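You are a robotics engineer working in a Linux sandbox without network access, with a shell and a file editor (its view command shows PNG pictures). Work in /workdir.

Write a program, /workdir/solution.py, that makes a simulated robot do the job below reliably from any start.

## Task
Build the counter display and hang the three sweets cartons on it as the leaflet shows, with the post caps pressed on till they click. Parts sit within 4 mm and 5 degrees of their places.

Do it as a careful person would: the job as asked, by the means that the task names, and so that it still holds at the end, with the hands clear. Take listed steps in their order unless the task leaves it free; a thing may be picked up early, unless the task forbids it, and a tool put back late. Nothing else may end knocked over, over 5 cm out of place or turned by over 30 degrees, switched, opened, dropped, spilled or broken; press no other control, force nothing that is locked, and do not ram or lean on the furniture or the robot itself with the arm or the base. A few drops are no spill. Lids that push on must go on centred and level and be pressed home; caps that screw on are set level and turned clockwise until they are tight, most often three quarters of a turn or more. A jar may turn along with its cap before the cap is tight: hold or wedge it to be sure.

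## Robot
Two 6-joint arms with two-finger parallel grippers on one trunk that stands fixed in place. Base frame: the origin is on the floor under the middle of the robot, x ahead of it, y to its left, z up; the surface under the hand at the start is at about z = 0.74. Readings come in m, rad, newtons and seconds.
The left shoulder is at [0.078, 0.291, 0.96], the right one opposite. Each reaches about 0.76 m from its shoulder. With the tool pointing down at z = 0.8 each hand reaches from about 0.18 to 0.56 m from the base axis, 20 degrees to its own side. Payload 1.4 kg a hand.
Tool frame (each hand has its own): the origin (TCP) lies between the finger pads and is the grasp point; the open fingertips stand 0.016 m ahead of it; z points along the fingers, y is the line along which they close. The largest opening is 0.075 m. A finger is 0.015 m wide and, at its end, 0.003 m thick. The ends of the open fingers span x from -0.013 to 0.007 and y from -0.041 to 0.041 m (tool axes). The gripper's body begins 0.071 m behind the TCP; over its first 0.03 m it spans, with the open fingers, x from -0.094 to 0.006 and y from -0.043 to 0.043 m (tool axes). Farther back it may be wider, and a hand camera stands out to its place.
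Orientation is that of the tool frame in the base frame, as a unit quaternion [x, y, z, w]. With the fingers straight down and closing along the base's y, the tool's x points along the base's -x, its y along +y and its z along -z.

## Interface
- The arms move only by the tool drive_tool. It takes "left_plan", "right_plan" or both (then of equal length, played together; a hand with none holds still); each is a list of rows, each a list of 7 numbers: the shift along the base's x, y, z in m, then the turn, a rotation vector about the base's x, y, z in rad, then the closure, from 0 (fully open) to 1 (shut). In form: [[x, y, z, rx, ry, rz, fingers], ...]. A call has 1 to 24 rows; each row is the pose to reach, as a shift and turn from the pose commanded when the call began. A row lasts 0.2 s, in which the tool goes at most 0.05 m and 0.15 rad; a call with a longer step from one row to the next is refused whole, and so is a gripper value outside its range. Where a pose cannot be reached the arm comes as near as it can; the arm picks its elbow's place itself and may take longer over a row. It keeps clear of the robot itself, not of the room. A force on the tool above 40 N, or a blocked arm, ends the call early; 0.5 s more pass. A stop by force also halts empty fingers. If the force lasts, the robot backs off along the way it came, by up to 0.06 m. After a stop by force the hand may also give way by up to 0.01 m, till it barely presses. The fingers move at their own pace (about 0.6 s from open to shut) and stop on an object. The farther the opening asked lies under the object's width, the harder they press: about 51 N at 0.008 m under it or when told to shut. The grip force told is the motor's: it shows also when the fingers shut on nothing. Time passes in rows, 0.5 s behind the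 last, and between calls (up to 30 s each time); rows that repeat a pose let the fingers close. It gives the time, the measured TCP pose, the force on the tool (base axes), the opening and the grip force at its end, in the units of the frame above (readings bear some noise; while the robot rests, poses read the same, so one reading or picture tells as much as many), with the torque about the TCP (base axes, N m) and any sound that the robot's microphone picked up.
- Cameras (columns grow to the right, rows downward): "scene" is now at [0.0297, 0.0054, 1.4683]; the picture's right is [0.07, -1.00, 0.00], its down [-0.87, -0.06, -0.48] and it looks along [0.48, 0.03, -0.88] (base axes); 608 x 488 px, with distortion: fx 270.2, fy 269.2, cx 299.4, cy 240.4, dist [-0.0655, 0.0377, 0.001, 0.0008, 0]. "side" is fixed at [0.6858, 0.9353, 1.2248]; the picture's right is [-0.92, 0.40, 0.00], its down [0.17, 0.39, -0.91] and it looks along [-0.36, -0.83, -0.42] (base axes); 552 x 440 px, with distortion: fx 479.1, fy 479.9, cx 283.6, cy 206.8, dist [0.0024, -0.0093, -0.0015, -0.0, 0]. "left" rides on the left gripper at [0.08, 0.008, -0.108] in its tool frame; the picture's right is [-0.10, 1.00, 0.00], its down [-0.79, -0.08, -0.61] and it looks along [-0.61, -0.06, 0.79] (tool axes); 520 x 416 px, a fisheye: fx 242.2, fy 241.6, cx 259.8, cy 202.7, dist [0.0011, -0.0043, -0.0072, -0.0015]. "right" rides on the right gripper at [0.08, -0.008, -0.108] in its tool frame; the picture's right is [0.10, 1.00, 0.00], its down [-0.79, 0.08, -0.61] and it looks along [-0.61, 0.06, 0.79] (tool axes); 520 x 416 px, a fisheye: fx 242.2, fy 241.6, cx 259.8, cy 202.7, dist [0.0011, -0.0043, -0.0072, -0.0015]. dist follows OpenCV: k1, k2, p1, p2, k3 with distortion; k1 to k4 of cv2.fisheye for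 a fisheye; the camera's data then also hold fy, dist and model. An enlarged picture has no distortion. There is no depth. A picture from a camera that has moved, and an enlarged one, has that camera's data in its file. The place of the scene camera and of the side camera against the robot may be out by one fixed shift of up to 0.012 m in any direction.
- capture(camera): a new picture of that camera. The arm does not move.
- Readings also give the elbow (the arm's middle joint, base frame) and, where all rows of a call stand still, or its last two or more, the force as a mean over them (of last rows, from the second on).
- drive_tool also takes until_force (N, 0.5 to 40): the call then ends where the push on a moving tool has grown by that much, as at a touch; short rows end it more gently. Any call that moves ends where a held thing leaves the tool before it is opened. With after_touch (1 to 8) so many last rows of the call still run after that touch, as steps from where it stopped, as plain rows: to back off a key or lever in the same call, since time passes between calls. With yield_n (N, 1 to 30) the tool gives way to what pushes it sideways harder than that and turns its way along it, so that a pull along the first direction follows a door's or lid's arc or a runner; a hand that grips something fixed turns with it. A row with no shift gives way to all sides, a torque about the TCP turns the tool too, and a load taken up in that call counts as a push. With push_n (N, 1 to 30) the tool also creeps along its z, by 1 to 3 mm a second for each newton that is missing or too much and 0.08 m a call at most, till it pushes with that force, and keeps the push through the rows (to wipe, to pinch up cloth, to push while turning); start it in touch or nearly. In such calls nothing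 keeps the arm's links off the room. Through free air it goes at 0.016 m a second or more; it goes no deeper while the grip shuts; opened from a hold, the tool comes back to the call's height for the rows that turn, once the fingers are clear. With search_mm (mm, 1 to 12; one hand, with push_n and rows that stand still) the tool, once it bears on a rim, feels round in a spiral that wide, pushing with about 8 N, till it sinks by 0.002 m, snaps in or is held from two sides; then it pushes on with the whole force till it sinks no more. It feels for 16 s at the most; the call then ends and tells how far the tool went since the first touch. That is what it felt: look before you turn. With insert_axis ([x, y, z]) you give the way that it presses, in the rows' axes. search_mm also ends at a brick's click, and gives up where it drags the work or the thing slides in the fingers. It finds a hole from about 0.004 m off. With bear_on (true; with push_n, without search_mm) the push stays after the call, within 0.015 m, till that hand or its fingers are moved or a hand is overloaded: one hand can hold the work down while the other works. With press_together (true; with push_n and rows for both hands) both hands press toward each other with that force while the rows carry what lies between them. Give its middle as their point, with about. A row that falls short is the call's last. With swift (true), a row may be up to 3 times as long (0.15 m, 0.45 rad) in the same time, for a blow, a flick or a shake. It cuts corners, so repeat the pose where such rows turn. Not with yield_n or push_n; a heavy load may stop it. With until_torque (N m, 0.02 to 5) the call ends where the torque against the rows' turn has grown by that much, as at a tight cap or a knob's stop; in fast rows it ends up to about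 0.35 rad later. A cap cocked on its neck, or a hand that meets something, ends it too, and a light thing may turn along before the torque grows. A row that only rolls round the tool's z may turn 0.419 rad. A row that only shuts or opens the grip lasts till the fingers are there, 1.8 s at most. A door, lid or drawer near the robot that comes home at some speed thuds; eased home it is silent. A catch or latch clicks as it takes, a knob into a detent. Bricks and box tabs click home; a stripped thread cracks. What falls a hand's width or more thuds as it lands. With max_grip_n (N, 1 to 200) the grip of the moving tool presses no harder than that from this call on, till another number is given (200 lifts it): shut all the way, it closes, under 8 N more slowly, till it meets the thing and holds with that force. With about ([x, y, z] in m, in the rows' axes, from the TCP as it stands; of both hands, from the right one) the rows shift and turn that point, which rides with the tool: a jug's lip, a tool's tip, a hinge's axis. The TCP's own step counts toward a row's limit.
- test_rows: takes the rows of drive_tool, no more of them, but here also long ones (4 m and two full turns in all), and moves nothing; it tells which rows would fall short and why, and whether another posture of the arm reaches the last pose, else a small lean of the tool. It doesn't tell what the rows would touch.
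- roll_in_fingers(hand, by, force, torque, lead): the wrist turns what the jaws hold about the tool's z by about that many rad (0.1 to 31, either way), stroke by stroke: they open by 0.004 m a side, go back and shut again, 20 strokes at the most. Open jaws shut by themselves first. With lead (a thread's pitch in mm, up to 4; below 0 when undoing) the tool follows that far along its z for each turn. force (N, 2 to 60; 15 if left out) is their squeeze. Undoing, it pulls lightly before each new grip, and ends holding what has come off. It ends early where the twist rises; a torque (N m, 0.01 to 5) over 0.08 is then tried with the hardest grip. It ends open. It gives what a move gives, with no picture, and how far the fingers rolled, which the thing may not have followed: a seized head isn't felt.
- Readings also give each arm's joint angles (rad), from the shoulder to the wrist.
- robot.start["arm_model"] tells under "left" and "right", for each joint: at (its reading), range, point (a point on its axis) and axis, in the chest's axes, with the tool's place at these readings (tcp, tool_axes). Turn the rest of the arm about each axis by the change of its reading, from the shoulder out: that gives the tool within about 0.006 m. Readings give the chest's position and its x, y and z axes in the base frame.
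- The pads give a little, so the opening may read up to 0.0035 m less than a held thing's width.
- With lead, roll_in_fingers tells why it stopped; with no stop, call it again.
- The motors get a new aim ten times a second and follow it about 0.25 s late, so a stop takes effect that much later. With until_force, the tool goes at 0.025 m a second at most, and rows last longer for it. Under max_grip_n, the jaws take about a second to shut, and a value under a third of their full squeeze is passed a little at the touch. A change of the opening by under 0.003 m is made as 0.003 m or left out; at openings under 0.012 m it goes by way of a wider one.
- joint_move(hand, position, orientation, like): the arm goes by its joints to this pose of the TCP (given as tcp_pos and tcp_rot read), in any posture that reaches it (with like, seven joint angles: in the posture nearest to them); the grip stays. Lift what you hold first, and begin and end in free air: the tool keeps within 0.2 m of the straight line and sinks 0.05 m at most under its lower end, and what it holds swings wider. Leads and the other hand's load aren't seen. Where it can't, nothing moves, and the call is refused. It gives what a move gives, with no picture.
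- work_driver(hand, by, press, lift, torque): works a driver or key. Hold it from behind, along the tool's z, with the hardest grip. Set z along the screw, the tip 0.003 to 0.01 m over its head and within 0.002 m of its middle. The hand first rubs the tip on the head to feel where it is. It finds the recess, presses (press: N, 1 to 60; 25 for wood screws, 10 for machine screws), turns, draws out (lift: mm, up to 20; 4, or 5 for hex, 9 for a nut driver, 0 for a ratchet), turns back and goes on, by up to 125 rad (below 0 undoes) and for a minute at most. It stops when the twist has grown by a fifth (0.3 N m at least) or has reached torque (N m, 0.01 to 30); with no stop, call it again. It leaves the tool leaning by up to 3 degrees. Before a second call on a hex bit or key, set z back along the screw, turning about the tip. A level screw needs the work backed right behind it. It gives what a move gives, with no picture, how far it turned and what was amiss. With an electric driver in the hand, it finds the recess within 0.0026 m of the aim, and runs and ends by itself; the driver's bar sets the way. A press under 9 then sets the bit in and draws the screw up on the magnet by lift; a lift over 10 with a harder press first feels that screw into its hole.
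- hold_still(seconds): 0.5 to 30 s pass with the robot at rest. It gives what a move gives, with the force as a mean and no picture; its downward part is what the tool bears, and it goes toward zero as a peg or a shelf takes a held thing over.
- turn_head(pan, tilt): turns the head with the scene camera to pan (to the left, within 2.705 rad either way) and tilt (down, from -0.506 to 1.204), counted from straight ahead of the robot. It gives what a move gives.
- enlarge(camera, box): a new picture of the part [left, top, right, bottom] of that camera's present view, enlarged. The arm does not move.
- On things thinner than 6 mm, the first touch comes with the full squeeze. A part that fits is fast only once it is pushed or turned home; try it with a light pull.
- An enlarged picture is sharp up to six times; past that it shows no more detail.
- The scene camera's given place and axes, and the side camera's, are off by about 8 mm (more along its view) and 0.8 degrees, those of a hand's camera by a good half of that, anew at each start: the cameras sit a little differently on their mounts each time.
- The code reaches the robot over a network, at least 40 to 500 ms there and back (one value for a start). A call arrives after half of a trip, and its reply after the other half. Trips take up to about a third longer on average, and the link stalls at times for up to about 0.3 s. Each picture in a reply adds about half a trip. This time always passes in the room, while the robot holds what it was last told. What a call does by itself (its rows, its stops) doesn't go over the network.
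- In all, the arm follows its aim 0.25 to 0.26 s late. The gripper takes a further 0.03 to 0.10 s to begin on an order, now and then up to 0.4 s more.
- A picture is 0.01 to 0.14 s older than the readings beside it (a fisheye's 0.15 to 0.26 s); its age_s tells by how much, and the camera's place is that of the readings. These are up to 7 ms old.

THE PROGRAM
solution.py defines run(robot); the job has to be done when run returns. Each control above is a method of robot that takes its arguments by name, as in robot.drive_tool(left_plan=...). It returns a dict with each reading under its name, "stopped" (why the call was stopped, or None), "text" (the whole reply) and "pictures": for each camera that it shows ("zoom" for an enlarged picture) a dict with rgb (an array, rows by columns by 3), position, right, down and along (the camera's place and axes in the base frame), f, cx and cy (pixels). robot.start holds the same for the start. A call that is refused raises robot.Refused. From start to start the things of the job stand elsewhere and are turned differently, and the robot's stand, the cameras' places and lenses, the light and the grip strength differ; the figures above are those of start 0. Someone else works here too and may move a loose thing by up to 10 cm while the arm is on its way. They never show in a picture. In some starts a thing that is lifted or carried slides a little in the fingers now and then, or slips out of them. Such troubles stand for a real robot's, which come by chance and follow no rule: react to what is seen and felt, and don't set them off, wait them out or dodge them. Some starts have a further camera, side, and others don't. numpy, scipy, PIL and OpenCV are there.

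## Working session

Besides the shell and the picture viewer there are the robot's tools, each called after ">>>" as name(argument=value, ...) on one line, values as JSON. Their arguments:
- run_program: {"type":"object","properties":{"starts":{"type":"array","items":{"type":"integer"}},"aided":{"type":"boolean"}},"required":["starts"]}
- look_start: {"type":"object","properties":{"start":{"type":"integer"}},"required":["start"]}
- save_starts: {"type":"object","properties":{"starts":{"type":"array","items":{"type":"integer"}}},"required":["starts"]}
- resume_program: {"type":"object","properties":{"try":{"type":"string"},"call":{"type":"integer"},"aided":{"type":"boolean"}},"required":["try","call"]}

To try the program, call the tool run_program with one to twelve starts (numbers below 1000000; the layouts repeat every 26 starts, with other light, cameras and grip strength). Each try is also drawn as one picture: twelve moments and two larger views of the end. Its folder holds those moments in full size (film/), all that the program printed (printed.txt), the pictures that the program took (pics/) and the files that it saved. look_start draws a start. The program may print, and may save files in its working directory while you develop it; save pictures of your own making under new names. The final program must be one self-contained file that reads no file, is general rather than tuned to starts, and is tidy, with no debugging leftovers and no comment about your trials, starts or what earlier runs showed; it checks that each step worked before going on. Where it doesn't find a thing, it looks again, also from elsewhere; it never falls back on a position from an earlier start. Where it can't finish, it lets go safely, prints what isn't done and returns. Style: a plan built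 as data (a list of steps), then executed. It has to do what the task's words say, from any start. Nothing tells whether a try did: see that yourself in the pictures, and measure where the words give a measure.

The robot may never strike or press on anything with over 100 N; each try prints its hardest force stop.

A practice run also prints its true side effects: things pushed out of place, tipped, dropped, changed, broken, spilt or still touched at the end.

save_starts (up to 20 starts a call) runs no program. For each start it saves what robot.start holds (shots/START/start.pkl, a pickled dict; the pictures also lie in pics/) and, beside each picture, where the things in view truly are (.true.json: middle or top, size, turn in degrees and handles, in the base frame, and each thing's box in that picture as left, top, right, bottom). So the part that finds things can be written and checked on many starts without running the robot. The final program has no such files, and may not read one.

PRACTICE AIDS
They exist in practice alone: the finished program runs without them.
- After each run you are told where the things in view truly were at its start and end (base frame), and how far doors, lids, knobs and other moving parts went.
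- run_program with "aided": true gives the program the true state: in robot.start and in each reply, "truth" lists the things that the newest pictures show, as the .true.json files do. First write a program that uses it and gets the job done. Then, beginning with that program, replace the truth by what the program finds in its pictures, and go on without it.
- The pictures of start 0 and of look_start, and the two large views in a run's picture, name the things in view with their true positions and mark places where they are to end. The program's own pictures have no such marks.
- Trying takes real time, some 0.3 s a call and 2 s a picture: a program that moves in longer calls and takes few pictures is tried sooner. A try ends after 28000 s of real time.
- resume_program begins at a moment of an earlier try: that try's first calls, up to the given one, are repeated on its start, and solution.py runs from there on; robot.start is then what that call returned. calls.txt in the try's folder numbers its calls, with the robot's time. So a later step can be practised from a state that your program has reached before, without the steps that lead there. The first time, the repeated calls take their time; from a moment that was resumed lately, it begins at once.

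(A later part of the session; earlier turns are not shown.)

```bash
cd /workdir; cat src/c_planning.py
```

```text
from b_shapes import *  # DEV


# ---------------------------------------------------------------- grasps

@dataclass
class Grasps:
    """Ways to hold a part, as parallel arrays."""
    tool: np.ndarray    # the tool's pose in the part's frame
    width: np.ndarray
    force: np.ndarray
    cost: np.ndarray
    hand: np.ndarray    # index into HANDS

    def __getitem__(self, i):
        return Grasps(*(a[i] for a in vars(self).values()))

    def __len__(self):
        return len(self.cost)

    def best(self, count):
        return self[np.argsort(self.cost)[:count]]

    def plus(self, cost):
        """Those that have a finite further cost, with that added."""
        return replace(self, cost=self.cost + cost)[np.isfinite(self.cost + cost)]


def pinches(point, axis, width, force, cost=0.0, depth=8, step=15, tilt=0):
    """Grasps that close along axis with the pads' middle at point, from all sides and either way round."""
    first = np.roll(axis, 1)
    frames = [rot(axis, a * DEG) @ np.array([np.cross(s * axis, first), s * axis, first]).T
              for a in range(0, 360, step) for s in (1, -1)]
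    return [(at(*point) @ turn(Y, tilt) @ pose(R=R) @ at(-1, 0, -depth), width * MM, force, cost) for R in frames]


def panel_pinches(height):
    rows = [p for y in (0, 30, -30, 60, -60) for p in pinches((0, y, height - 14), X, 6, 50, abs(y) / 100)]
    if height < 75:
        for y, tilt in itertools.product((0, 30, -30), (0, 7, -7, 14, -14)):
            width = height * np.cos(tilt * DEG) + 6 * abs(np.sin(tilt * DEG))
            rows += [p for p in pinches((0, y, height / 2), Z, width, 25, abs(y) / 60 + abs(tilt) / 20, depth=2, tilt=tilt)
                     if abs(p[0][1, 2]) < 0.55]
    else:
        for y, lean, half in itertools.product((35, -35), range(-90, 91, 10), (0, 180)):
            R = rot(Z, half * DEG) @ rot(Y, -lean * DEG) @ DOWN
            edge = ((-3 if half else 3, y, 77.8), (-7, 0, -13)) if lean > 0 else ((0, y, 77.8), (5 if lean else -1, 0, -16))
            rows.append((at(*edge[0], R=R) @ at(*edge[1]), 49 * MM, 50, abs(lean - 80) / 60))
    return rows


PINCHES = {
    "post": lambda: [p for z in range(25, 230, 20) for axis, width in ((Y, 24), (X, 20))
                     for p in pinches((0, 0, z), axis, width, 50, abs(z - 125) / 100, depth=5)],
    "plain": lambda: panel_pinches(70),
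    "notched": lambda: panel_pinches(85),
    "sign": lambda: panel_pinches(50),
    "hook": lambda: [p for x in (-22, -29, -36) for p in pinches((x, 0, -30.5), Y, 4, 50, -(x + 22) / 30, depth=7, step=5)],
    "cap": lambda: [p for z in (7.5, 9.5) for axis, width in ((Y, 29), (X, 25))
                    for p in pinches((0, 0, z), axis, width, 30, depth=10, step=10)],
    "carton": lambda: [p for z in (22, 38) for x in (0, 8, -8) for p in pinches((x, 0, z), Y, 52, 12, abs(x) / 30, depth=6, step=10)]
    + [p for p in pinches((0, 0, 36), X, 34, 12, 0.5, depth=6, step=10)]
    + [p for p in pinches((0, 0, 90), X, 3, 15, 1.0, depth=8) if p[0][2, 2] < -0.7],
}


def hand_gap(T, width, planes):
    return np.min([gap(shape, poses, planes) for shape, poses in hand_bodies(T, width)], axis=0)


def all_grasps(kind):
    tool, width, force, cost = (np.array(a * 2) for a in zip(*PINCHES[kind]()))
    grasps = Grasps(tool, width, force, cost, np.arange(len(cost)) // (len(cost) // 2))
    return grasps[hand_gap(tool, width + 4 * MM, SHAPES[kind].planes) > 0.5 * MM]


def opening(width):
    return np.clip(width + 0.013, 0.016, OPEN)


# ---------------------------------------------------------------- parts and their seats

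@dataclass
class Seat:
    """A place where a part stays by itself, with the way out of it as shifts (mm) from there."""
    name: str
    pose: np.ndarray
    way: tuple
    cost: float = 0.0
    mates: tuple = ()   # the seats of the parts that make this one
    mouth: float = 0    # how far (mm) above the seat the part first meets a rim that it has to pass

    def poses(self):
        return [self.pose] + [at(*shift) @ self.pose for shift in self.way]


@dataclass(eq=False)
class Part:
    name: str
    kind: str
    pose: np.ndarray
    seat: Seat = None
    colour: str = None
    clicked: bool = False

    @property
    def shape(self):
        return SHAPES[self.kind]

    @property
    def middle(self):
        return apply(self.pose, self.shape.centre)

    def lay(self, T, seat=None):
        self.pose, self.seat = T, seat or resting(T)

    def lose(self):
        self.pose = self.seat = None


def up(*heights):
    return tuple((0, 0, z) for z in heights)


HOOK_WAY = ((0, 0, 26), (-12, 0, 32))
PEG_WAY = ((0, 0, 7), (-12, 0, 7), (-22, 0, 12), (-42, 0, 12))
SEAT_LIST = [
    Seat("mat", at(), ()),
    *[Seat(f"holder {i}", at(x, y, 0), up(50), mouth=30) for i, (x, y) in enumerate(HOLDERS)],
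    *[Seat(f"rack {kind}", at(x, RACK_Y, 0), up(37), mouth=17) for kind, x in RACKS.items()],
    *[Seat(f"rail {i}", at(0, y, RAIL_TOP), HOOK_WAY, mouth=17) for i, y in enumerate(RAIL_Y)],
    *[Seat(f"socket {i}", at(POST_X, s * POST_Y, 10), up(50), mates=("mat",), mouth=35) for i, s in enumerate((1, -1))],
    *[Seat(f"grooves {kind}", at(POST_X, 0, z), up(POST_TOP + 12 - z), mates=("socket 0", "socket 1"), mouth=POST_TOP - z)
      for kind, z in (("plain", 45), ("notched", 115), ("sign", 200))],
    *[Seat(f"notch {i}", at(POST_X, y, 192), HOOK_WAY, mates=("grooves notched",), mouth=17) for i, y in enumerate(NOTCHES)],
    *[Seat(f"top {i}", at(POST_X, s * POST_Y, POST_TOP - 8), up(20), mates=(f"socket {i}",), mouth=8) for i, s in enumerate((1, -1))],
    *[Seat(f"peg {i}", at(POST_X - 37, y, 76), PEG_WAY, mates=(f"notch {i}",)) for i, y in enumerate(NOTCHES)],
]
SEATS = {seat.name: seat for seat in SEAT_LIST}


def resting(T, cost=0.0):
    return Seat("table", T, up(35), cost)


def dropped(shape, xy, R):
    """Poses with the shape's middle over xy, lowered until it touches the table, the mat or what is fixed on it."""
    T = pose(np.c_[xy, np.zeros(len(xy))], R) @ pose(-shape.centre)
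    P = apply(T, np.vstack([shape.corners, shape.points[::3]]))
    floor = np.full(P.shape[:2], TABLE_Z * MM)
    for hull in MAT.hulls + STANDS.hulls + FOOT.hulls:
        low, high = hull.min(0), hull.max(0)
        if (xy.min(0) - shape.radius < high[:2]).all() and (xy.max(0) + shape.radius > low[:2]).all():
            floor = np.maximum(floor, np.where(((P[..., :2] > low[:2]) & (P[..., :2] < high[:2])).all(-1), high[2], -1))
    T[:, 2, 3] += (floor - P[..., 2]).max(1)
    return T


def half_turn(axis, z=0):
    return at(z=z) @ turn(axis, 180) @ at(z=-z)


SAME = {kind: [np.eye(4), half_turn(Z)] for kind in SHAPES}
SAME["hook"] = [np.eye(4)]
SAME["post"] += [half_turn(X, 125), half_turn(Y, 125)]
SET_DOWN = {"cap": [at(), at(z=12.5) @ turn(Y, 90) @ at(z=-7.5), at(z=14.5) @ turn(X, 90) @ at(z=-7.5)],
            "carton": [at(), at(z=17) @ turn(Y, 90) @ at(z=-40)]}
TAKES = {"foot": ("mat",), "post": ("holder", "socket"), "hook": ("rail", "notch"), "cap": ("top",), "carton": ("peg",),
         **{kind: (f"rack {kind}", f"grooves {kind}") for kind in RACKS}}
LANE = Shape(solid(box((-250, 0), span(50), (-60, 150))), spacing=1000)


def variants(kind, seat):
    """The seat for each way round that the part may sit in it. A panel may be let go a little above its end."""
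    drops = (0, 14, 24) if seat.name.startswith("grooves") else (0,)
    return [replace(seat, pose=at(z=d) @ seat.pose @ same, way=tuple(np.array(seat.way) - d * Z), cost=seat.cost + d / 20, mouth=seat.mouth - d)
            for d in drops for same in SAME[kind]]


# ---------------------------------------------------------------- what an arm can do

class Arm:
    """An arm's true kinematics in the kit frame, as far as the pictures have shown them."""

    def __init__(self, name, kit):
        self.name, self.side = name, 1 if name == "left" else -1
        self.shoulder = pose([0.06, 0.3 * self.side, 0.96])
        self.base = inv(kit) @ self.shoulder
        self.offset = np.zeros(6)

    def solve(self, T):
        return joints_for(self.side, inv(self.base) @ T)

    def frames(self, q):
        return [self.base @ F for F in links(self.side, q)]

    def slack(self, q):
        """How far joint angles stay from their limits and from the straight elbow."""
        read = q - self.offset
        room = np.minimum(read - JOINT_LOW, JOINT_HIGH - read)
        room[..., 2] = np.minimum((np.minimum(q, read)[..., 2] - FORE_ANGLE - 0.1) / 2, 2.6 - read[..., 2])
        return room.min(-1)

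    def bodies(self, q, width):
        F = self.frames(q)
        return list(zip(LIMBS, F)) + hand_bodies(F[-1], width)

    def gap(self, q, width, planes, load=None):
        """Clearance at each posture q; load: a held shape and its pose in the tool's frame."""
        bodies = self.bodies(q, width)[1:]
        if load:
            bodies.append((load[0], bodies[3][1] @ load[1]))
        with_shoulder = np.concatenate([planes, planes_of([(LIMBS[0], self.base)])])
        return np.min([gap(shape, T, with_shoulder if k > 1 else planes) for k, (shape, T) in enumerate(bodies)], axis=0)


# ---------------------------------------------------------------- choosing grasps

@dataclass
class Leg:
    """What to do with a held part: put it into a seat, or hold it out in the air for the other hand's grasp."""
    cost: float
    grasp: Grasps
    seat: Seat
    taker: Grasps = None
    final: bool = False


class World:
    """The arms, the parts and the furniture."""

    def __init__(self, kit):
        self.parts = []
        self.rng = np.random.default_rng(0)
        self.whim = 0.0     # random cost on each grasp, so that a try after a setback differs
        self.grasps = {kind: all_grasps(kind) for kind in PINCHES}
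        self.place(kit)

    def place(self, kit):
        """Sets the kit frame's pose in the robot's base frame."""
        self.kit = kit
        self.arms = [Arm(name, kit) for name in HANDS]

    def furniture(self):
        return [(shape, np.eye(4)) for shape in (TABLE, MAT, STANDS, ROOM)] + [(TRUNK, inv(self.kit))]

    def standing(self, without=()):
        """All bodies but the table and the mat."""
        return self.bodies(without)[2:]

    def bodies(self, without=()):
        return self.furniture() + [(p.shape, p.pose) for p in self.parts if p not in without and p.pose is not None]

    def loose(self):
        return [p for p in self.parts if p.seat and p.seat.name == "table"]

    def in_seat(self, name):
        return next((p for p in self.parts if p.seat and p.seat.name == name), None)

    def mates(self, seat):
        return [part for name in seat.mates if (part := self.in_seat(name))]

    def as_built(self, seat):
        """The seat, moved along with the parts that make it."""
        mates = self.mates(seat)
        if not mates:
            return seat
        ideal, real = (np.vstack([apply(T(p), p.shape.corners) for p in mates]) for T in (lambda p: p.seat.pose, lambda p: p.pose))
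        R = Rotation.align_vectors(real - real.mean(0), ideal - ideal.mean(0))[0].as_matrix()
        return replace(seat, pose=pose(real.mean(0) - R @ ideal.mean(0), R) @ seat.pose)

    def planes(self, hand, without=()):
        """What this hand has to keep clear of, with the other arm parked."""
        return planes_of(self.bodies(without) + self.arms[1 - hand].bodies(PARKED, OPEN))

    def reach(self, part, seat, grasps, without=()):
        """The cost of each grasp at a seat (inf if it cannot be had), and the shift by which the open hand backs off."""
        cost, back = np.full(len(grasps), np.inf), np.zeros((len(grasps), 3))
        stops = seat.poses()
        way = np.concatenate([seat.pose[None]] + [straight(a, b, 0.03) for a, b in zip(stops, stops[1:])])
        others = planes_of((p.shape, p.pose) for p in self.loose() if p is not part and p not in without)
        if gap(part.shape, way[-1:], others).min() < 0:
            return cost, back
        for hand, arm in enumerate(self.arms):
            i = np.flatnonzero(grasps.hand == hand)
            q = arm.solve(way @ grasps.tool[i, None])
            slack = np.where(np.abs(np.diff(q, axis=1)).max((1, 2)) < 0.7, arm.slack(q).min(1), -1)
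            i, q, slack = (a[slack > LEAST_SLACK] for a in (i, q, slack))
            if not len(i):
                continue
            planes = self.planes(hand, (part, *without))
            clear = arm.gap(q[:, 0], opening(grasps.width[i]), planes)
            i, q, slack, clear = (a[clear > 0] for a in (i, q, slack, clear))
            if not len(i):
                continue
            further = arm.gap(q.reshape(-1, 6), np.repeat(grasps.width[i], len(way)), planes).reshape(len(i), -1)
            clear = np.minimum(clear, further.min(1))
            i, slack, clear = (a[clear > 0] for a in (i, slack, clear))
            ease, back[i] = self.back_off(arm, part.shape, seat.pose, grasps[i], planes)
            cost[i] = ease + 0.05 / slack + 3 * MM / (clear + 1.5 * MM)
        return cost, back

    @staticmethod
    def back_off(arm, shape, place, grasps, planes):
        """The best straight way for the open hand away from a part: its cost, and the shift in the tool's frame."""
        cost, back = np.full(len(grasps), np.inf), np.zeros((len(grasps), 3))
        own = planes_of([(shape, place)])
        for k, shift in enumerate(BACK_SHIFTS):
            i = np.flatnonzero(cost > 0.5 + 0.1 * k)
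            if not len(i):
                break
            q = arm.solve(place @ grasps.tool[i, None] @ pose(np.array([0, 0.25, 0.5, 1])[:, None] * shift))
            slack = np.where(np.abs(np.diff(q, axis=1)).max((1, 2)) < 0.7, arm.slack(q).min(1), -1)
            i, q = i[slack > LEAST_SLACK], q[slack > LEAST_SLACK, 1:]
            if not len(i):
                continue
            clear = arm.gap(q.reshape(-1, 6), np.repeat(opening(grasps.width[i]), 3), np.concatenate([planes, own])).reshape(-1, 3)
            new = np.where((clear.min(1) > 0) & (clear[:, 2] > 4 * MM), 0.1 * k + 4 * MM / np.maximum(clear[:, 2], MM), np.inf)
            i, new = i[new < cost[i]], new[new < cost[i]]
            cost[i], back[i] = new, shift
        return cost, back

    def at_seats(self, part, seats, grasps, without):
        """For each grasp the cost at the best of the seats, and that seat's index."""
        costs = np.array([self.reach(part, seat, grasps, without)[0] + seat.cost for seat in seats])
        return costs.min(0), costs.argmin(0)

    def pickups(self, part, without=()):
        grasps = self.grasps[part.kind]
        cost = self.reach(part, replace(part.seat, pose=part.pose), grasps, without)[0]
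        return grasps.plus(cost + self.whim * self.rng.random(len(cost)))

    def enders(self, part, goal, without=()):
        """The grasps with which a part can be brought into the goal seat."""
        grasps = self.grasps[part.kind]
        return grasps.plus(self.at_seats(part, variants(part.kind, goal), grasps, without)[0])

    def built(self):
        """The world as it will be when the packed parts are in the display, with no loose things."""
        later = copy.copy(self)
        later.parts = [Part(kind, kind, seat.pose, seat) for kind, names in TAKES.items() for seat in SEAT_LIST
                       if seat.name.startswith(names[-1]) and kind not in SET_DOWN]
        return later

    def asides(self, part, goal):
        """Legs that bring a loose part to where it is out of the way and can still be had once the display stands."""
        later, seats = self.built(), self.spare_seats(part)
        lanes = [(LANE, at(y=y)) for y in (-80, 80)] + [(LANE, p.pose) for p in self.parts if p.seat and p.seat.name.startswith("rail")]
        room = np.array([gap(part.shape, np.array([s.pose for s in seats]), planes_of([lane])) for lane in lanes])
        seats = [replace(s, cost=s.cost + 2 * c) for s, c in zip(seats, (1 - room / FAR).clip(0, 1.5).sum(0))]
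        legs = self.set_downs(part, self.pickups(part).best(60), later.enders(part, goal).best(80), (), seats, later)
        return sorted(legs, key=lambda leg: leg.cost)

    def riddance(self, part, grasp):
        """The nearest way to be rid of a held part: into a spare seat, or else onto the mat as it is turned now."""
        as_held = dropped(part.shape, np.array([[-0.12, 0]]), part.pose[:3, :3])
        as_held[:, :2, 3] -= (-0.12, 0)
        for seats in (self.spare_seats(part), self.free_spots(part, as_held)):
            hope = self.hopes(np.array([s.pose for s in seats]).reshape(-1, 4, 4), grasp[None])[:, 0] + [s.cost for s in seats]
            for k in np.argsort(hope)[:min(np.isfinite(hope).sum(), 60)]:
                if np.isfinite(self.reach(part, seats[k], grasp[None])[0][0]):
                    return Leg(0, grasp, seats[k])

    def route(self, part, starts, goal, without=()):
        """The first leg of the cheapest way to bring a part, held with one of the starts, into the goal seat."""
        if not len(starts):
            return None
        seats = variants(part.kind, goal)
        cost, which = self.at_seats(part, seats, starts, without)
        i = (starts.cost + cost).argmin()
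        best = Leg(starts.cost[i] + cost[i], starts[i], seats[which[i]], final=True)
        if best.cost > starts.cost.min() + REGRASP + 1:
            ends = self.enders(part, goal, without)
            best = min([best, *self.regrasps(part, starts, ends, without)], key=lambda leg: leg.cost)
            if len(ends) and not np.isfinite(best.cost):
                best = min([best, *self.regrasps(part, starts, self.detours(part, ends, without), without)],
                           key=lambda leg: leg.cost)
        return best if np.isfinite(best.cost) else None

    def regrasps(self, part, starts, ends, without):
        """Legs after which the part can be had with one of the ends."""
        if not len(ends):
            return []
        starts, ends = starts.best(60), ends.best(80)
        legs = self.set_downs(part, starts, ends, without, self.spare_seats(part))
        if not legs or part.kind not in SET_DOWN:
            legs += self.handovers(part, starts, ends, without)
        return legs

    def detours(self, part, ends, without):
        """Grasps from which one more regrasp leads to one of the ends."""
        grasps, seats = self.grasps[part.kind], self.spare_seats(part)
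        hope = self.hopes(np.array([s.pose for s in seats]).reshape(-1, 4, 4), ends).min(1)
        seats = [seats[i] for i in np.argsort(hope)[:40]]
        seats = [replace(s, cost=s.cost + (ends.cost + self.reach(part, s, ends, without)[0]).min()) for s in seats]
        seats = [s for s in seats if np.isfinite(s.cost)][:12]
        cost = self.at_seats(part, seats, grasps, without)[0] if seats else np.full(len(grasps), np.inf)
        for end in (ends[i] for i in np.argsort(ends.cost)[:6]):
            apart = (grasps.hand != end.hand) & self.apart(end, grasps)
            cost = np.minimum(cost, np.where(apart, end.cost + 3, np.inf))
        return grasps.plus(cost + REGRASP)

    def spare_seats(self, part):
        """Free places where the part can be put down for a while."""
        if part.kind not in SET_DOWN:
            return [v for s in self.free_seats(part) if not s.name.startswith("grooves") for v in variants(part.kind, s)[:2]]
        return self.free_spots(part, np.array(SET_DOWN[part.kind]))

    def free_seats(self, part):
        """The seats for parts of this kind that are complete and hold no other part."""
        return [s for s in SEAT_LIST if s.name.startswith(TAKES[part.kind]) and self.in_seat(s.name) in (None, part)
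                and len(self.mates(s)) == len(s.mates)]

    def free_spots(self, part, faces, n=2500):
        """Clear places on the mat for the part, lying as one of the faces say; the first is preferred."""
        rng = self.rng
        face = rng.integers(len(faces), size=n) * (rng.random(n) < 0.6)
        spots = rng.uniform([MAT_X[0] + 40, MAT_Y[0] + 30, 0], [MAT_X[1] - 40, MAT_Y[1] - 30, 0], (n, 3)) * MM
        T = pose(spots, rot(Z, rng.uniform(0, 2 * np.pi, n))) @ faces[face]
        planes = planes_of(self.bodies([part]))
        beside = planes[(planes @ np.array([0, 0, -0.02, 1])).max(1) > 0.021]
        free = gap(part.shape, T, beside) > 0.018
        return [resting(t, 0.5 * (f > 0)) for t, f in zip(T[free], face[free])]

    def hopes(self, places, grasps):
        """A quick lower bound of the cost of each grasp at each of the part's poses."""
        cost = np.full((len(places), len(grasps)), np.inf)
        for hand, arm in enumerate(self.arms):
            T = places[:, None] @ grasps.tool[grasps.hand == hand]
            slack = arm.slack(arm.solve(T))
            above = (T[..., 2, :3] @ PALM.corners.T).min(-1) + T[..., 2, 3] > 0.005
            cost[:, grasps.hand == hand] = np.where(above & (slack > 2 * LEAST_SLACK), 0.1 / np.maximum(slack, 0.01), np.inf)
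        return cost + grasps.cost

    def set_downs(self, part, starts, ends, without, seats, later=None):
        places = np.array([s.pose for s in seats]).reshape(-1, 4, 4)
        hope = sum(self.hopes(places, grasps).min(1, initial=np.inf) for grasps in (starts, ends)) + [s.cost for s in seats]
        legs = []
        for k in np.argsort(hope)[:min(np.isfinite(hope).sum(), 80)]:
            before = starts.cost + self.reach(part, seats[k], starts, without)[0]
            if np.isfinite(before.min()):
                after = (ends.cost + (later or self).reach(part, seats[k], ends, without)[0]).min()
                if np.isfinite(after):
                    legs.append(Leg(before.min() + after + seats[k].cost + REGRASP, starts[before.argmin()], seats[k]))
            if len(legs) == 8:
                break
        return legs

    @staticmethod
    def apart(one, others):
        """Which of the other grasps leave the two hands clear of each other."""
        planes = planes_of(hand_bodies(one.tool, opening(one.width)))
        return hand_gap(others.tool, opening(others.width), planes) > 0.008

    def handovers(self, part, starts, ends, without):
        rng, n = self.rng, 1500
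        middles = apply(inv(self.kit), rng.uniform([0.25, -0.15, 0.93], [0.42, 0.2, 1.12], (n, 3)))
        places = pose(middles, Rotation.random(n, rng).as_matrix()) @ pose(-part.shape.centre)
        places = places[gap(part.shape, places, planes_of(self.bodies([part, *without]))) >= 0.03]
        give, take = self.hopes(places, starts), self.hopes(places, ends)
        options = []
        for a in range(len(starts)):
            b = np.flatnonzero(ends.hand != starts.hand[a])
            b = b[self.apart(starts[a], ends[b])]
            if len(b):
                hope = give[:, a] + take[:, b].min(1)
                options += [(hope[p], p, a, b[take[p, b].argmin()]) for p in np.argsort(hope)[:max(3, 40 // len(starts))]]
        legs = []
        for hope, p, a, b in sorted(o for o in options if np.isfinite(o[0]))[:40]:
            cost = hope + sum(self.meeting(part, places[p], *pair, without)[0] for pair in ((starts[a], ends[b]), (ends[b], starts[a])))
            if np.isfinite(cost):
                legs.append(Leg(cost + REGRASP, starts[a], Seat("air", places[p], ()), ends[b]))
            if len(legs) == 4:
                break
        return legs

    def meeting(self, part, place, mine, other, without=()):
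        """Cost and back-off shift for one hand of a handover while the other holds the part at place."""
        arm, second = self.arms[mine.hand], self.arms[other.hand]
        planes = planes_of(self.bodies([part, *without]) + second.bodies(second.solve(place @ other.tool), opening(other.width)))
        clear = arm.gap(arm.solve(place @ mine.tool)[None], opening(mine.width), planes)[0]
        cost, back = self.back_off(arm, part.shape, place, mine[None], planes)
        return cost[0] + (0.008 / clear if clear > 0.006 else np.inf), back[0]

    def path(self, hand, q0, q1, width, planes, load=None):
        """Postures from q0 to q1 between which the arm can move straight; None if there are none."""
        arm, rng = self.arms[hand], self.rng
        ends = np.array([q0, q1])
        end_gaps, slack = arm.gap(ends, width, planes, load), min(arm.slack(ends).min() - 0.01, 0.1)

        def free(q):
            allowed = (end_gaps - 0.002 + 0.06 * norm((q[:, None] - ends) * LEVER, axis=2)).min(1)
            return arm.gap(q, width, planes, load) >= np.minimum(allowed, 0.018)

        def straight_from(a, others):
            steps = norm((others - a) * LEVER, axis=1) / 0.012
            for share in np.arange(1, (n := int(steps.max(initial=0)) + 2))[::-1] / (n - 1):
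                others = others[free(a + share * (others - a))]
            return others

        def ways_out(q, count):
            T, moves = arm.frames(q)[-1], rng.normal(size=(count, 6)) * sigmas(50, 8) * rng.random((count, 1))
            moves[:, :3] += (rng.uniform(-0.08, 0.16, (count, 2))).clip(0) @ [-Z, T[2, :3]]
            near = arm.solve(T @ twist(moves))
            return straight_from(q, near[(arm.slack(near) > slack) & (np.abs(near - q).max(1) < 0.8)])

        if free(np.linspace(q0, q1, int(norm((q1 - q0) * LEVER) / 0.012) + 2)).all():
            return ends
        for count in (150, 500, 1500):
            first, last = ways_out(q0, count // 2), ways_out(q1, count // 2)
            nodes = q0 + rng.uniform(-0.2, 1.2, (count, 1)) * (q1 - q0) + rng.normal(size=(count, 6)) * rng.uniform(0.05, 0.7, (count, 1))
            nodes = nodes[arm.slack(nodes) > slack]
            nodes = np.vstack([ends, first, last, nodes[free(nodes)]])
            tight = 0.3 * (1 - arm.gap(nodes, width, planes, load) / FAR) * (np.arange(len(nodes)) > 1)
            length = norm((nodes[:, None] - nodes) * LEVER, axis=2)
            length += 0.05 + tight + tight[:, None]
            for end, (low, high) in enumerate(((2, 2 + len(first)), (2 + len(first), 2 + len(first) + len(last)))):
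                length[end, :low] = length[:low, end] = length[end, high:] = length[high:, end] = 0
            checked = set()
            for _ in range(count // 2):
                before = dijkstra(length, indices=0, return_predecessors=True)[1]
                if before[1] < 0:
                    break
                chain = [1]
                while chain[0]:
                    chain.insert(0, before[chain[0]])
                for a, b in zip(chain[1:], chain[2:-1]):
                    between = np.linspace(nodes[a], nodes[b], int(length[a, b] / 0.012))
                    if (a, b) not in checked and not (clear := free(between)).all():
                        length[a, b] = length[b, a] = 0
                        culprit = a if np.flatnonzero(~clear).mean() < len(clear) / 2 else b
                        length[culprit] *= 1.3
                        length[:, culprit] *= 1.3
                        break
                    checked.add((a, b))
                else:
                    for k in (1, -2):
                        if len(chain) > 2 and arm.gap(np.linspace(nodes[chain[k - 1]], nodes[chain[k + 1]], 80), width, planes, load).min() > 0.03:
                            del chain[k]
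                    return nodes[chain]
        return None


REGRASP = 3.0
LEVER = np.array([0.5, 0.5, 0.4, 0.3, 0.25, 0.15])
LEAST_SLACK = 0.03
BACK_SHIFTS = [rot(Y, a * DEG) @ (-Z * d * MM) for a, d in ((0, 45), (35, 45), (-35, 45), (0, 75), (70, 45), (0, 30), (-70, 45))]
```

```bash
cd /workdir; cat src/d_vision.py src/e_finding.py
```

```text
from c_planning import *  # DEV


# ---------------------------------------------------------------- pictures and edge fitting

class Picture:
    def __init__(self, data):
        self.rgb = data["rgb"]
        self.size = np.array(self.rgb.shape[1::-1])
        self.focal = np.array([data["f"], data.get("fy", data["f"])])
        self.middle = np.array([data["cx"], data["cy"]]) - 0.5
        self.model, self.dist = data.get("model"), np.array(data.get("dist", [0.0] * 5))
        axes = np.array([data["right"], data["down"], data["along"]]).T
        self.told = pose(data["position"], Rotation.from_matrix(axes).as_matrix())
        self.smooth = cv2.GaussianBlur(np.sqrt(self.rgb.astype(np.float32) + 4), (0, 0), 0.7)

    def project(self, P):
        """Pixels of points in the camera's frame."""
        k = self.dist
        if self.model == "fisheye":
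            r = np.hypot(P[..., 0], P[..., 1]) + 1e-12
            t = np.minimum(np.arctan2(r, P[..., 2]), 1.3)
            xy = P[..., :2] * (t * np.polyval([*k[::-1], 1], t * t) / r)[..., None]
        else:
            xy = P[..., :2] / np.maximum(P[..., 2:], 1e-3)
            x, y = xy[..., 0], xy[..., 1]
            r2 = np.minimum(x * x + y * y, 3)
            xy = xy * np.polyval([k[4], k[1], k[0], 1], r2)[..., None] + np.stack(
                [2 * k[2] * x * y + k[3] * (r2 + 2 * x * x), k[2] * (r2 + 2 * y * y) + 2 * k[3] * x * y], -1)
        return xy * self.focal + self.middle

    def rays(self, uv):
        K = np.array([[self.focal[0], 0, self.middle[0]], [0, self.focal[1], self.middle[1]], [0, 0, 1]])
        undistort = cv2.fisheye.undistortPoints if self.model == "fisheye" else cv2.undistortPoints
        xy = undistort(np.asarray(uv, float).reshape(-1, 1, 2), K, self.dist).reshape(-1, 2)
        return unit(np.c_[xy, np.ones(len(xy))])

    def shows(self, P, border=3):
        uv = self.project(P)
        inside = (P[..., 2] > 0.02) & (uv > border).all(-1) & (uv < self.size - 1 - border).all(-1)
        return inside & (norm(uv - self.middle, axis=-1) < 0.47 * self.size[0] - border) if self.model == "fisheye" else inside


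def hidden(P, eye, planes, skin=0.0004):
    """Which points have a solid between them and the eye."""
    at_eye = planes @ np.append(eye, 1)
    planes, at_eye = planes[at_eye.max(1) > 0], at_eye[at_eye.max(1) > 0]
    height = (planes[..., :3] @ P.T + planes[..., 3:] + skin).astype(np.float32)
    rise = at_eye[..., None].astype(np.float32) + skin - height
    t = -height / np.where(np.abs(rise) < 1e-9, 1e-9, rise)
    return (np.where(rise < 0, t, 0).max(1).clip(0) < np.where(rise >= 0, t, 1).min(1).clip(None, 1)).any(0)


def edge_pieces(pic, camera, shapes, poses, chunk=14, most=10):
    """Short visible pieces of the shapes' edges: the shape's index, the middle and half the piece in its frame."""
    owner = np.concatenate([np.full(len(s.edges), k) for k, s in enumerate(shapes)])
    edges, radii = np.concatenate([s.edges for s in shapes]), np.concatenate([s.radii for s in shapes])
    seen, n = apply((inv(camera) @ poses)[owner], edges), 24
    P = seen[:, :1] + ((np.arange(n) + 0.5) / n)[:, None] * (seen[:, 1:] - seen[:, :1])
    inside = pic.shows(P, -20)
    length = (norm(np.gradient(pic.project(P), axis=1), axis=-1) * inside).sum(1)
    count = np.where(length < 4, 0, np.clip(length // chunk, 1, most)).astype(int)
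    first, last = inside.argmax(1) / n, 1 - inside[:, ::-1].argmax(1) / n
    e = np.repeat(np.arange(len(edges)), count)
    share = ((last - first)[e] / count[e])[:, None]
    index = (np.arange(len(e)) - np.repeat(np.cumsum(count) - count, count))[:, None]
    along = edges[e, 1] - edges[e, 0]
    middle, half = edges[e, 0] + (first[e, None] + (index + 0.5) * share) * along, 0.4 * share * along
    middle += radii[e, None] * unit(np.cross(along, middle - (inv(poses) @ camera)[owner[e], :3, 3]))
    P = apply(poses[owner[e]], np.stack([middle - half, middle, middle + half], 1))
    ok = pic.shows(apply(inv(camera), P)).all(1)
    ok[ok] = ~hidden(P[ok].reshape(-1, 3), camera[:3, 3], planes_of(zip(shapes, poses))).reshape(-1, 3).any(1)
    return owner[e][ok], middle[ok], half[ok]


def edge_hits(pic, uv, along, reach):
    """The five clearest steps of colour across each edge piece: their offsets in pixels and their strengths."""
    across = unit(along) @ [[0, 1], [-1, 0]]
    along = along * np.minimum(1, 12 / norm(along, axis=1, keepdims=True))
    offsets = np.arange(-(n := int(min(reach.max(), 70)) + 3), n + 1)
    grid = (uv[:, None, None] + offsets[:, None] * across[:, None, None]
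            + np.linspace(-1, 1, 7)[:, None, None] * along[:, None, None]).astype(np.float32).reshape(-1, len(offsets), 2)
    colour = cv2.remap(pic.smooth, grid, None, cv2.INTER_LINEAR, borderMode=cv2.BORDER_REPLICATE).reshape(len(uv), 7, -1, 3)
    slope = colour[:, :, 2:] - colour[:, :, :-2]
    step, noise = norm(slope.mean(1), axis=-1), norm(slope.std(1), axis=-1)
    before, peak, after = step[:, :-2], step[:, 1:-1], step[:, 2:]
    offset = offsets[2:-2] + 0.5 * (after - before) / np.maximum(2 * peak - before - after, 1e-6)
    strength = (peak - 0.8 * noise[:, 1:-1] - 0.05).clip(0)
    strength = np.where((peak > before) & (peak >= after) & (np.abs(offset) < reach[:, None]), strength / (strength + 0.35), 0)
    best = np.argsort(-strength * np.exp(-0.5 * (offset / reach[:, None]) ** 2), axis=1)[:, :5]
    return np.take_along_axis(offset, best, 1), np.take_along_axis(strength, best, 1)


def guesses(J, offset, strength, prior, sigma, order, width=200):
    """Beam search over which step belongs to which edge piece; gives the likeliest changes of the unknowns."""
    x, P, score = np.zeros((1, J.shape[1])), prior[None], np.zeros(1)
    for i in order:
        gain = P @ J[i]
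        variance = gain @ J[i] + sigma[i] ** 2
        miss = offset[i] - (x @ J[i])[:, None]
        likely = np.log((strength[i] + 1e-9) * 14 / np.sqrt(variance)[:, None]) - 0.5 * miss**2 / variance[:, None]
        total = (score[:, None] + np.c_[likely, np.full(len(x), -1.0)]).ravel()
        keep = np.argsort(-total)[:width]
        keep = keep[total[keep] > total.max() - 15]
        h, c = np.divmod(keep, miss.shape[1] + 1)
        K = gain[h] / variance[h, None] * (c < miss.shape[1])[:, None]
        x = x[h] + K * miss[h, c.clip(0, miss.shape[1] - 1), None]
        P, score = P[h] - K[:, :, None] * gain[h, None], total[keep]
    return x


def refine(J, offset, strength, weight, x0, x, sigma):
    """Robust least squares from many first guesses x at once: the best, its information, each piece's match."""
    for k in (3, 2, 1.4, 1, 1, 1):
        w = strength * np.exp(-0.5 * ((offset - (x @ J.T)[..., None]) / (k * sigma[:, None])) ** 2)
        total, match = w.sum(2), w.max(2)
        trust = total / (total + 0.08) * np.sqrt(match) / (k * sigma) ** 2
        H = weight + (J.T * trust[:, None]) @ J
        x = np.linalg.solve(H, ((trust * (w * offset).sum(2) / (total + 1e-12)) @ J - weight @ x0)[..., None])[..., 0]
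    best = (np.log1p(8 * match).sum(1) - 0.5 * (((x + x0) @ weight) * (x + x0)).sum(1)).argmax()
    return x[best], H[best], match[best]


@dataclass
class Fit:
    x: np.ndarray
    information: np.ndarray
    owner: np.ndarray   # for each edge piece, the shape that it belongs to
    match: np.ndarray   # and how well the picture agrees with it

    def quality(self, k):
        match = self.match[self.owner == k]
        return match.sum() / (len(match) + 3)


def fit_edges(pics, shapes, place, prior, rounds=3, slack=0.0003):
    """Finds the unknowns x for which the edges fit the pictures. place(x) gives the cameras' and the shapes' poses."""
    n, eps, rng = len(prior), 1e-5, np.random.default_rng(0)
    weight, spread = np.linalg.inv(prior), prior
    fit = Fit(np.zeros(n), weight, np.zeros(0), np.zeros(0))
    for k in range(rounds):
        cameras, poses = (np.array(a) for a in zip(*[place(fit.x + d) for d in eps * np.eye(n + 1, n, -1)]))
        data = []
        for c, pic in enumerate(pics):
            owner, middle, half = edge_pieces(pic, cameras[0, c], shapes, poses[0])
            if not len(owner):
                continue
            T = (inv(cameras[:, c, None]) @ poses)[:, owner]
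            P = apply(T, middle[:, None])[:, :, 0]
            uv = pic.project(P)
            along = pic.project(apply(T[0], (middle + half)[:, None])[:, 0]) - uv[0]
            J = ((uv[1:] - uv[0]) * (unit(along) @ [[0, 1], [-1, 0]])).sum(2).T / eps
            sigma = np.hypot(0.5, slack * pic.focal[0] / norm(P[0], axis=1))
            reach = 3 * np.sqrt(((J @ spread) * J).sum(1) + sigma**2) + 1.5
            data.append((J, *edge_hits(pic, uv[0], along, reach), sigma, owner))
        if not data:
            break
        J, offset, strength, sigma, owner = (np.concatenate(d) for d in zip(*data))
        starts = [np.zeros((1, n))]
        for _ in range(3 if k == 0 else 0):
            good = rng.permutation(np.flatnonzero(strength.max(1) > 0.3))
            rank = np.array([(owner[good[:i]] == owner[g]).sum() for i, g in enumerate(good)])
            starts.append(guesses(J, offset, strength, prior, 2 * sigma, good[np.argsort(rank, kind="stable")[:80]])[::12])
        change, information, match = refine(J, offset, strength, weight, fit.x, np.vstack(starts), sigma)
        fit = Fit(fit.x + change, information, owner, match)
        spread = 30 * np.linalg.inv(information) + prior * (0.02 if k == 0 else 0.002)
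    return fit


# ---------------------------------------------------------------- calibration

class Calibration:
    """Learns from the hand camera how an arm's readings differ from its true pose.

    Unknowns: the shoulder's place (6), joint offsets (6), the camera's seat (6), the joints' sag per N m (6).
    """

    def __init__(self, arm, told_mount):
        self.arm, self.told_base, self.told_mount = arm, arm.base, told_mount
        self.x = np.r_[np.zeros(18), np.array([0, 0.03, 0.1, 0.25, 0.4, 0]) * DEG]
        self.cov = np.diag(np.r_[sigmas(9, 0.8), 0.015, 0.015, 0.015, 0.04, 0.03, 0.04, sigmas(4, 0.4),
                                 np.array([0.001, 0.03, 0.08, 0.15, 0.2, 0.001]) * DEG] ** 2)
        self.learn(np.zeros(24))

    def learn(self, change):
        self.x = self.x + change
        self.arm.base = self.told_base @ twist(self.x[:6])
        self.arm.offset = self.bend(np.array([0, 0.6, 1.3, 0.8, np.pi / 2, 0]))

    @property
    def mount(self):
        return twist(self.x[12:18]) @ self.told_mount

    def bend(self, read):
        return self.x[6:12] + self.x[18:] * gravity_load(self.arm.side, read)

    def true_joints(self, read):
        return read + self.bend(read)

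    def read_joints(self, q):
        return q - self.bend(q - self.arm.offset)

    def tool(self, read):
        return self.arm.frames(self.true_joints(read))[-1]

    def expect(self, read):
        """The camera's pose at these readings, how it changes with the unknowns, and the scatter beyond them."""
        x = self.x + 1e-5 * np.eye(31, 24, -1)
        q = read + 1e-5 * np.eye(31, 6, -25) + x[:, 6:12] + x[:, 18:] * gravity_load(self.arm.side, read)
        C = self.told_base @ twist(x[:, :6]) @ links(self.arm.side, q)[-1] @ twist(x[:, 12:18]) @ self.told_mount
        J = untwist(inv(C[0]) @ C[1:]).T / 1e-5
        return C[0], J[:, :24], J[:, 24:] @ J[:, 24:].T * 0.0015**2 + np.diag(sigmas(0.4, 0.06) ** 2)

    def update(self, J, scatter, prior, found, cov):
        """Takes in a camera pose that was fitted under this prior."""
        information = (np.linalg.inv(cov) - np.linalg.inv(prior)) / 3
        pull = np.linalg.solve(cov, found) / 3
        soften = np.linalg.inv(np.eye(6) + information @ scatter)
        self.cov = np.linalg.inv(np.linalg.inv(self.cov) + J.T @ soften @ information @ J)
        self.learn(self.cov @ J.T @ soften @ pull)
from d_vision import *  # DEV


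# ---------------------------------------------------------------- finding loose things

def ramp(value, none, full):
    return np.clip((value - none) / (full - none), 0, 1)


# How much a pixel has a colour, from its log ratios red/green and blue/green and its log brightness, all against the mat's.
COLOURS = {
    "red": lambda r, b, light: ramp(r, 0.65, 0.85) * ramp(b, -0.75, -0.55),
    "pink": lambda r, b, light: ramp(r, 0.22, 0.34) * ramp(r, 1.1, 0.85) * ramp(b, -0.08, 0.02),
    "yellow": lambda r, b, light: ramp(-b, 0.45, 0.6) * ramp(-b / r.clip(0.1), 2.05, 2.45),
    "blue": lambda r, b, light: ramp(b - r, 0.12, 0.22) * ramp(light, -1.1, -0.9),
    "black": lambda r, b, light: ramp(light, -0.3, -0.7) * ramp(np.abs(r), 0.25, 0.15) * ramp(b, -0.3, -0.15),
    "metal": lambda r, b, light: ramp(light, 0.1, 0.3) * ramp(np.hypot(r, b), 0.25, 0.15),
    "white": lambda r, b, light: ramp(light, 0.05, 0.2) * ramp(np.hypot(r, b), 0.2, 0.1),
}


def find_foot(pic):
    """The kit's rough pose, from the one dark rectangle of the foot's size that has lighter mat all round."""
    x, y = np.meshgrid(np.arange(150, 850, 5), np.arange(-550, 550, 5), indexing="ij")
    uv = pic.project(apply(inv(pic.told), np.stack([x, y, np.full_like(x, MAT_Z + 5)], -1) * MM)).astype(np.float32)
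    light = np.log(cv2.remap(pic.smooth, uv, None, cv2.INTER_LINEAR, borderMode=cv2.BORDER_REPLICATE)[..., 1])
    found = []
    for yaw in range(-20, 21, 4):
        u, v = rot(Z, -yaw * DEG)[:2, :2] @ np.mgrid[-150:151:5, -210:211:5].reshape(2, -1)
        beyond = np.maximum(np.abs(u) - 65, np.abs(v) - 150).reshape(61, 85)
        inner, outer = (-20 < beyond) & (beyond < 0), (0 < beyond) & (beyond < 20)
        contrast = cv2.filter2D(light, -1, outer / outer.sum() - inner / inner.sum())
        found.append((contrast.max(), x.flat[contrast.argmax()], y.flat[contrast.argmax()], yaw))
    _, x, y, yaw = max(found)
    return at(x, y, MAT_Z) @ turn(Z, yaw)


class View:
    """A picture with its camera's true pose, the arms' bodies at that time, and its colours against the mat's."""

    def __init__(self, pic, camera, arms, mat):
        self.pic, self.camera, self.eye, self.arms = pic, camera, camera[:3, 3], arms
        level = np.log(cv2.GaussianBlur(pic.rgb.astype(np.float32), (0, 0), 0.9) * 100 / mat + 3) - np.log(103)
        self.colours = level[..., 0] - level[..., 1], level[..., 2] - level[..., 1], level[..., 1]

    def mask(self, colour):
        return COLOURS[colour](*self.colours).astype(np.float32)

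    def ground(self, uv, z):
        rays = self.pic.rays(uv) @ self.camera[:3, :3].T
        return self.eye + rays * (z - self.eye[2]) / np.minimum(rays[:, 2:], -0.05)

    def covered(self, P, bodies):
        return hidden(P, self.eye, planes_of(bodies), -1.5 * MM) | hidden(P, self.eye, planes_of(self.arms), -8 * MM)

    def spots(self, part, bodies):
        """Middles of the patches of the part's colour that no known body explains and that are about its size."""
        mask = self.mask(part.colour)[::2, ::2] > 0.6
        uv = np.argwhere(mask)[:, ::-1] * 2
        if not len(uv):
            return []
        P = self.ground(uv, 0.003)
        keep = (P[:, :2] > np.array([TABLE_X[0], TABLE_Y[0] - 60]) * MM).all(1) & (P[:, :2] < np.array([TABLE_X[1], TABLE_Y[1]]) * MM).all(1)
        keep &= self.pic.shows(apply(inv(self.camera), P))
        keep[keep] = ~self.covered(P[keep], bodies)
        mask[mask] = keep
        _, _, stats, middles = cv2.connectedComponentsWithStats(cv2.morphologyEx(mask.astype(np.uint8), cv2.MORPH_OPEN, np.ones((2, 2))))
        if len(middles) < 2:
            return []
        size = np.sort(np.ptp(part.shape.corners, axis=0))
        P = self.ground(2 * middles[1:], size[0] / 2)
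        share = stats[1:, 4] * (2 * norm(P - self.eye, axis=1) / self.pic.focal[0]) ** 2 / (size[1] * size[2])
        return [(min(s, 1 / s), p) for s, p in zip(share, P) if 0.12 < s < 5]

    def patch(self, part, middle, radius, bodies, n=56):
        """A small straight view of a place: the projection into it, and how each pixel speaks for the part being there."""
        along = unit(middle - self.eye)
        right = unit(np.cross(self.camera[:3, 1], along))
        frame, distance = pose(self.eye, np.array([right, np.cross(along, right), along]).T), norm(middle - self.eye)
        focal = n / 2 * distance / radius
        v, u = (np.mgrid[:n, :n].reshape(2, -1) - (n - 1) / 2) / focal
        P = apply(frame, np.c_[u, v, np.ones(n * n)] * distance)
        seen = apply(inv(self.camera), P)
        uv = self.pic.project(seen).astype(np.float32).reshape(n, n, 2)
        vote = 2 * cv2.remap(self.mask(part.colour), uv, None, cv2.INTER_LINEAR).ravel() - 1
        floor = self.ground(uv, 0.003)
        front = np.where(P[:, 2:] > floor[:, 2:], P, floor)
        valid = self.pic.shows(seen) & ~self.covered(front, bodies) & ~((vote > -0.4) & self.covered(floor, bodies))
        return np.array([[focal, 0, (n - 1) / 2], [0, focal, (n - 1) / 2], [0, 0, 1]]) @ inv(frame)[:3], (vote * valid).reshape(n, n)


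def mat_colour(pic, camera, bodies):
    P = np.stack(np.meshgrid(np.linspace(*MAT_X, 14)[1:-1], np.linspace(*MAT_Y, 30)[1:-1], 1), -1).reshape(-1, 3) * MM
    P = P[pic.shows(apply(inv(camera), P)) & ~hidden(P, camera[:3, 3], planes_of(bodies))]
    u, v = pic.project(apply(inv(camera), P)).round().astype(int).T
    return np.median(pic.rgb[v, u], axis=0) if len(P) >= 15 else None


@functools.cache
def stable_turns(shape):
    """The turns that lay a shape on each face that it can rest on."""
    hull, turns, done = ConvexHull(shape.corners), [], []
    middle = shape.points.mean(0)
    for plane in hull.equations:
        foot = middle - (plane @ np.append(middle, 1)) * plane[:3]
        if (hull.equations @ np.append(foot, 1)).max() < 1e-6 and all(plane[:3] @ d < 0.999 for d in done):
            done.append(plane[:3])
            turns.append(Rotation.align_vectors([-Z], [plane[:3]])[0].as_matrix())
    return np.array(turns)


def outline_votes(shape, T, patches):
    """For each pose, how much of the colour in the patches its outline takes in, less what it covers wrongly."""
    total = np.zeros(len(T))
    for projection, vote in patches:
        canvas, M = np.zeros(vote.shape, np.uint8), projection @ T
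        hulls = [np.swapaxes(M[..., :3] @ hull.T + M[..., 3:], 1, 2) for hull in shape.hulls]
        hulls = [np.ascontiguousarray(16 * h[..., :2] / h[..., 2:], np.int32) for h in hulls]
        for i in range(len(T)):
            canvas[:] = 0
            for hull in hulls:
                cv2.fillConvexPoly(canvas, cv2.convexHull(hull[i]), 1, cv2.LINE_8, 4)
            total[i] += (vote * canvas).sum()
    return total / (1 + sum(vote.clip(0).sum() for _, vote in patches))


def outline_poses(shape, middle, patches):
    """The resting poses whose outlines fit best, a few for each face, with their votes."""
    rng, found = np.random.default_rng(4), []
    for face in stable_turns(shape):
        x = np.r_[middle[:2], 0, 0, 0] + rng.normal(size=(120, 5)) * [0.3 * shape.radius, 0.3 * shape.radius, 10, 0, 0]
        for k, spread in enumerate((1, 0.7, 0.45, 0.3, 0.2, 0)):
            T = dropped(shape, x[:, :2], Rotation.from_rotvec(x[:, 3:] @ np.eye(2, 3)).as_matrix() @ rot(Z, x[:, 2]) @ face)
            votes = outline_votes(shape, T, patches) - 0.12 * norm(x[:, 3:], axis=1)
            order = np.argsort(-votes)
            if k == 2 and found and votes.max() < max(v for v, _ in found) - 0.25:
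                break
            best = order[np.unique((x[order, 2] % (2 * np.pi) // (np.pi / 4)).astype(int), return_index=True)[1]]
            best = best[np.argsort(-votes[best])][:(8, 6, 4, 4, 4, 4)[k]]
            result = list(zip(votes[best], T[best]))
            noise = rng.normal(size=(60, 5)) * [0.15 * shape.radius, 0.15 * shape.radius, 0.3, 0.3, 0.3] * spread
            noise[::2, 3:] = 0
            x = np.vstack([x[best], np.resize(x[best], (60, 5)) + noise])
        found += result
    return sorted(found, key=lambda f: -f[0])


def same_pose(part, A, B, shift, angle):
    """Whether two poses put the part, or the part turned so that it looks the same, in one place."""
    centre = pose(part.shape.centre)
    steps = np.array([step_between(A @ same @ centre, B @ centre) for same in SAME[part.kind]])
    return ((norm(steps[:, :3], axis=1) < shift) & (norm(steps[:, 3:], axis=1) < angle)).any()


def fit_part(part, T, views, bodies, spread):
    """Fits the part's edges, starting from pose T, with this spread in the kit's axes. Gives the pose and its match."""
    bodies = bodies + views[-1].arms
    shapes, poses = [part.shape] + [shape.bare() for shape, _ in bodies], [place for _, place in bodies]
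    centre = pose(apply(T, part.shape.centre))

    def place(x):
        return [v.camera for v in views], np.array([centre @ twist(x) @ inv(centre) @ T] + poses)

    fit = fit_edges([v.pic for v in views], shapes, place, np.diag(spread**2), slack=0.0005)
    return place(fit.x)[1][0], fit.quality(0)


def laid_flat(shape, T):
    """The nearest pose in which the shape rests on a face, if there is one near."""
    downs = -stable_turns(shape)[:, 2] @ T[:3, :3].T
    down = downs[downs[:, 2].argmin()]
    if down[2] < -np.cos(12 * DEG):
        return dropped(shape, apply(T, shape.centre)[None, :2], Rotation.align_vectors([-Z], [down])[0].as_matrix() @ T[:3, :3])[0]


def best_views(part, middle, views, bodies):
    """Up to three views from different places that show most of the part's colour at a spot, and their patches."""
    radius = 1.7 * part.shape.radius
    patches = [(v, v.patch(part, middle, radius, bodies)) for v in views if v.pic.shows(apply(inv(v.camera), middle[None]))[0]]
    patches.sort(key=lambda p: -p[1][1].clip(0).sum() * np.sqrt(p[0].pic.focal[0] / norm(p[0].eye - middle)))
    patches = [p for k, p in enumerate(patches) if all(norm(p[0].eye - q[0].eye) > 0.03 for q in patches[:k])][:3]
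    return [v for v, _ in patches], [p for _, p in patches]


def confirm(part, T, views, bodies):
    """How well the pictures agree with the part being at about pose T, and its pose there."""
    views, patches = best_views(part, apply(T, part.shape.centre), views, bodies)
    if not views:
        return 0, None
    T, match = fit_part(part, T, views, bodies, sigmas(2.5, 2))
    DEBUG.append((outline_votes(part.shape, T[None], patches)[0], match, 0, 0, T, views))  # DEV
    return match * (0.7 if part.colour == "metal" else outline_votes(part.shape, T[None], patches)[0]), T


def identify(part, middle, views, bodies):
    """How well the pictures agree with the part lying at a spot, and its pose there."""
    views, patches = best_views(part, middle, views, bodies)
    if not views:
        return 0, None
    options = []
    for vote, T in outline_poses(part.shape, middle, patches):
        if vote > 0.35 and len(options) < 8 and (not options or vote > options[0][0] - 0.12) and not any(
                same_pose(part, T, other, 0.01, 0.4) for _, other in options):
            options.append((vote, T))
    options = [T for _, T in options] + ([] if part.pose is None else [part.pose])
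    found = [(0, None)]
    for start in options:
        for T, spread, odds in ((laid_flat(part.shape, start), sigmas((3, 3, 0.5), (0.7, 0.7, 6)), 1), (start, sigmas(2, 6), 0.9)):
            if T is not None:
                T, match = fit_part(part, T, views, bodies, spread)
                vote = outline_votes(part.shape, T[None], patches)[0]
                found.append((odds * vote * match, T))
                DEBUG.append((odds * vote, match, 0, 0, T, views))  # DEV
    return max(found, key=lambda f: f[0])


DEBUG = []  # DEV


def search(part, views, bodies):
    """How well the pictures agree with the likeliest pose of a part that may lie anywhere, and that pose."""
    spots = sorted((s for v in views for s in v.spots(part, bodies)), key=lambda s: -s[0])
    spots = [p for k, (_, p) in enumerate(spots) if all(norm(p - q) > 0.6 * part.shape.radius for _, q in spots[:k])]
    best = (0, None)
    for middle in spots[:8]:
        best = max(best, identify(part, middle, views, bodies), key=lambda f: f[0])
        if best[0] > 0.3:
            break
    return best
```

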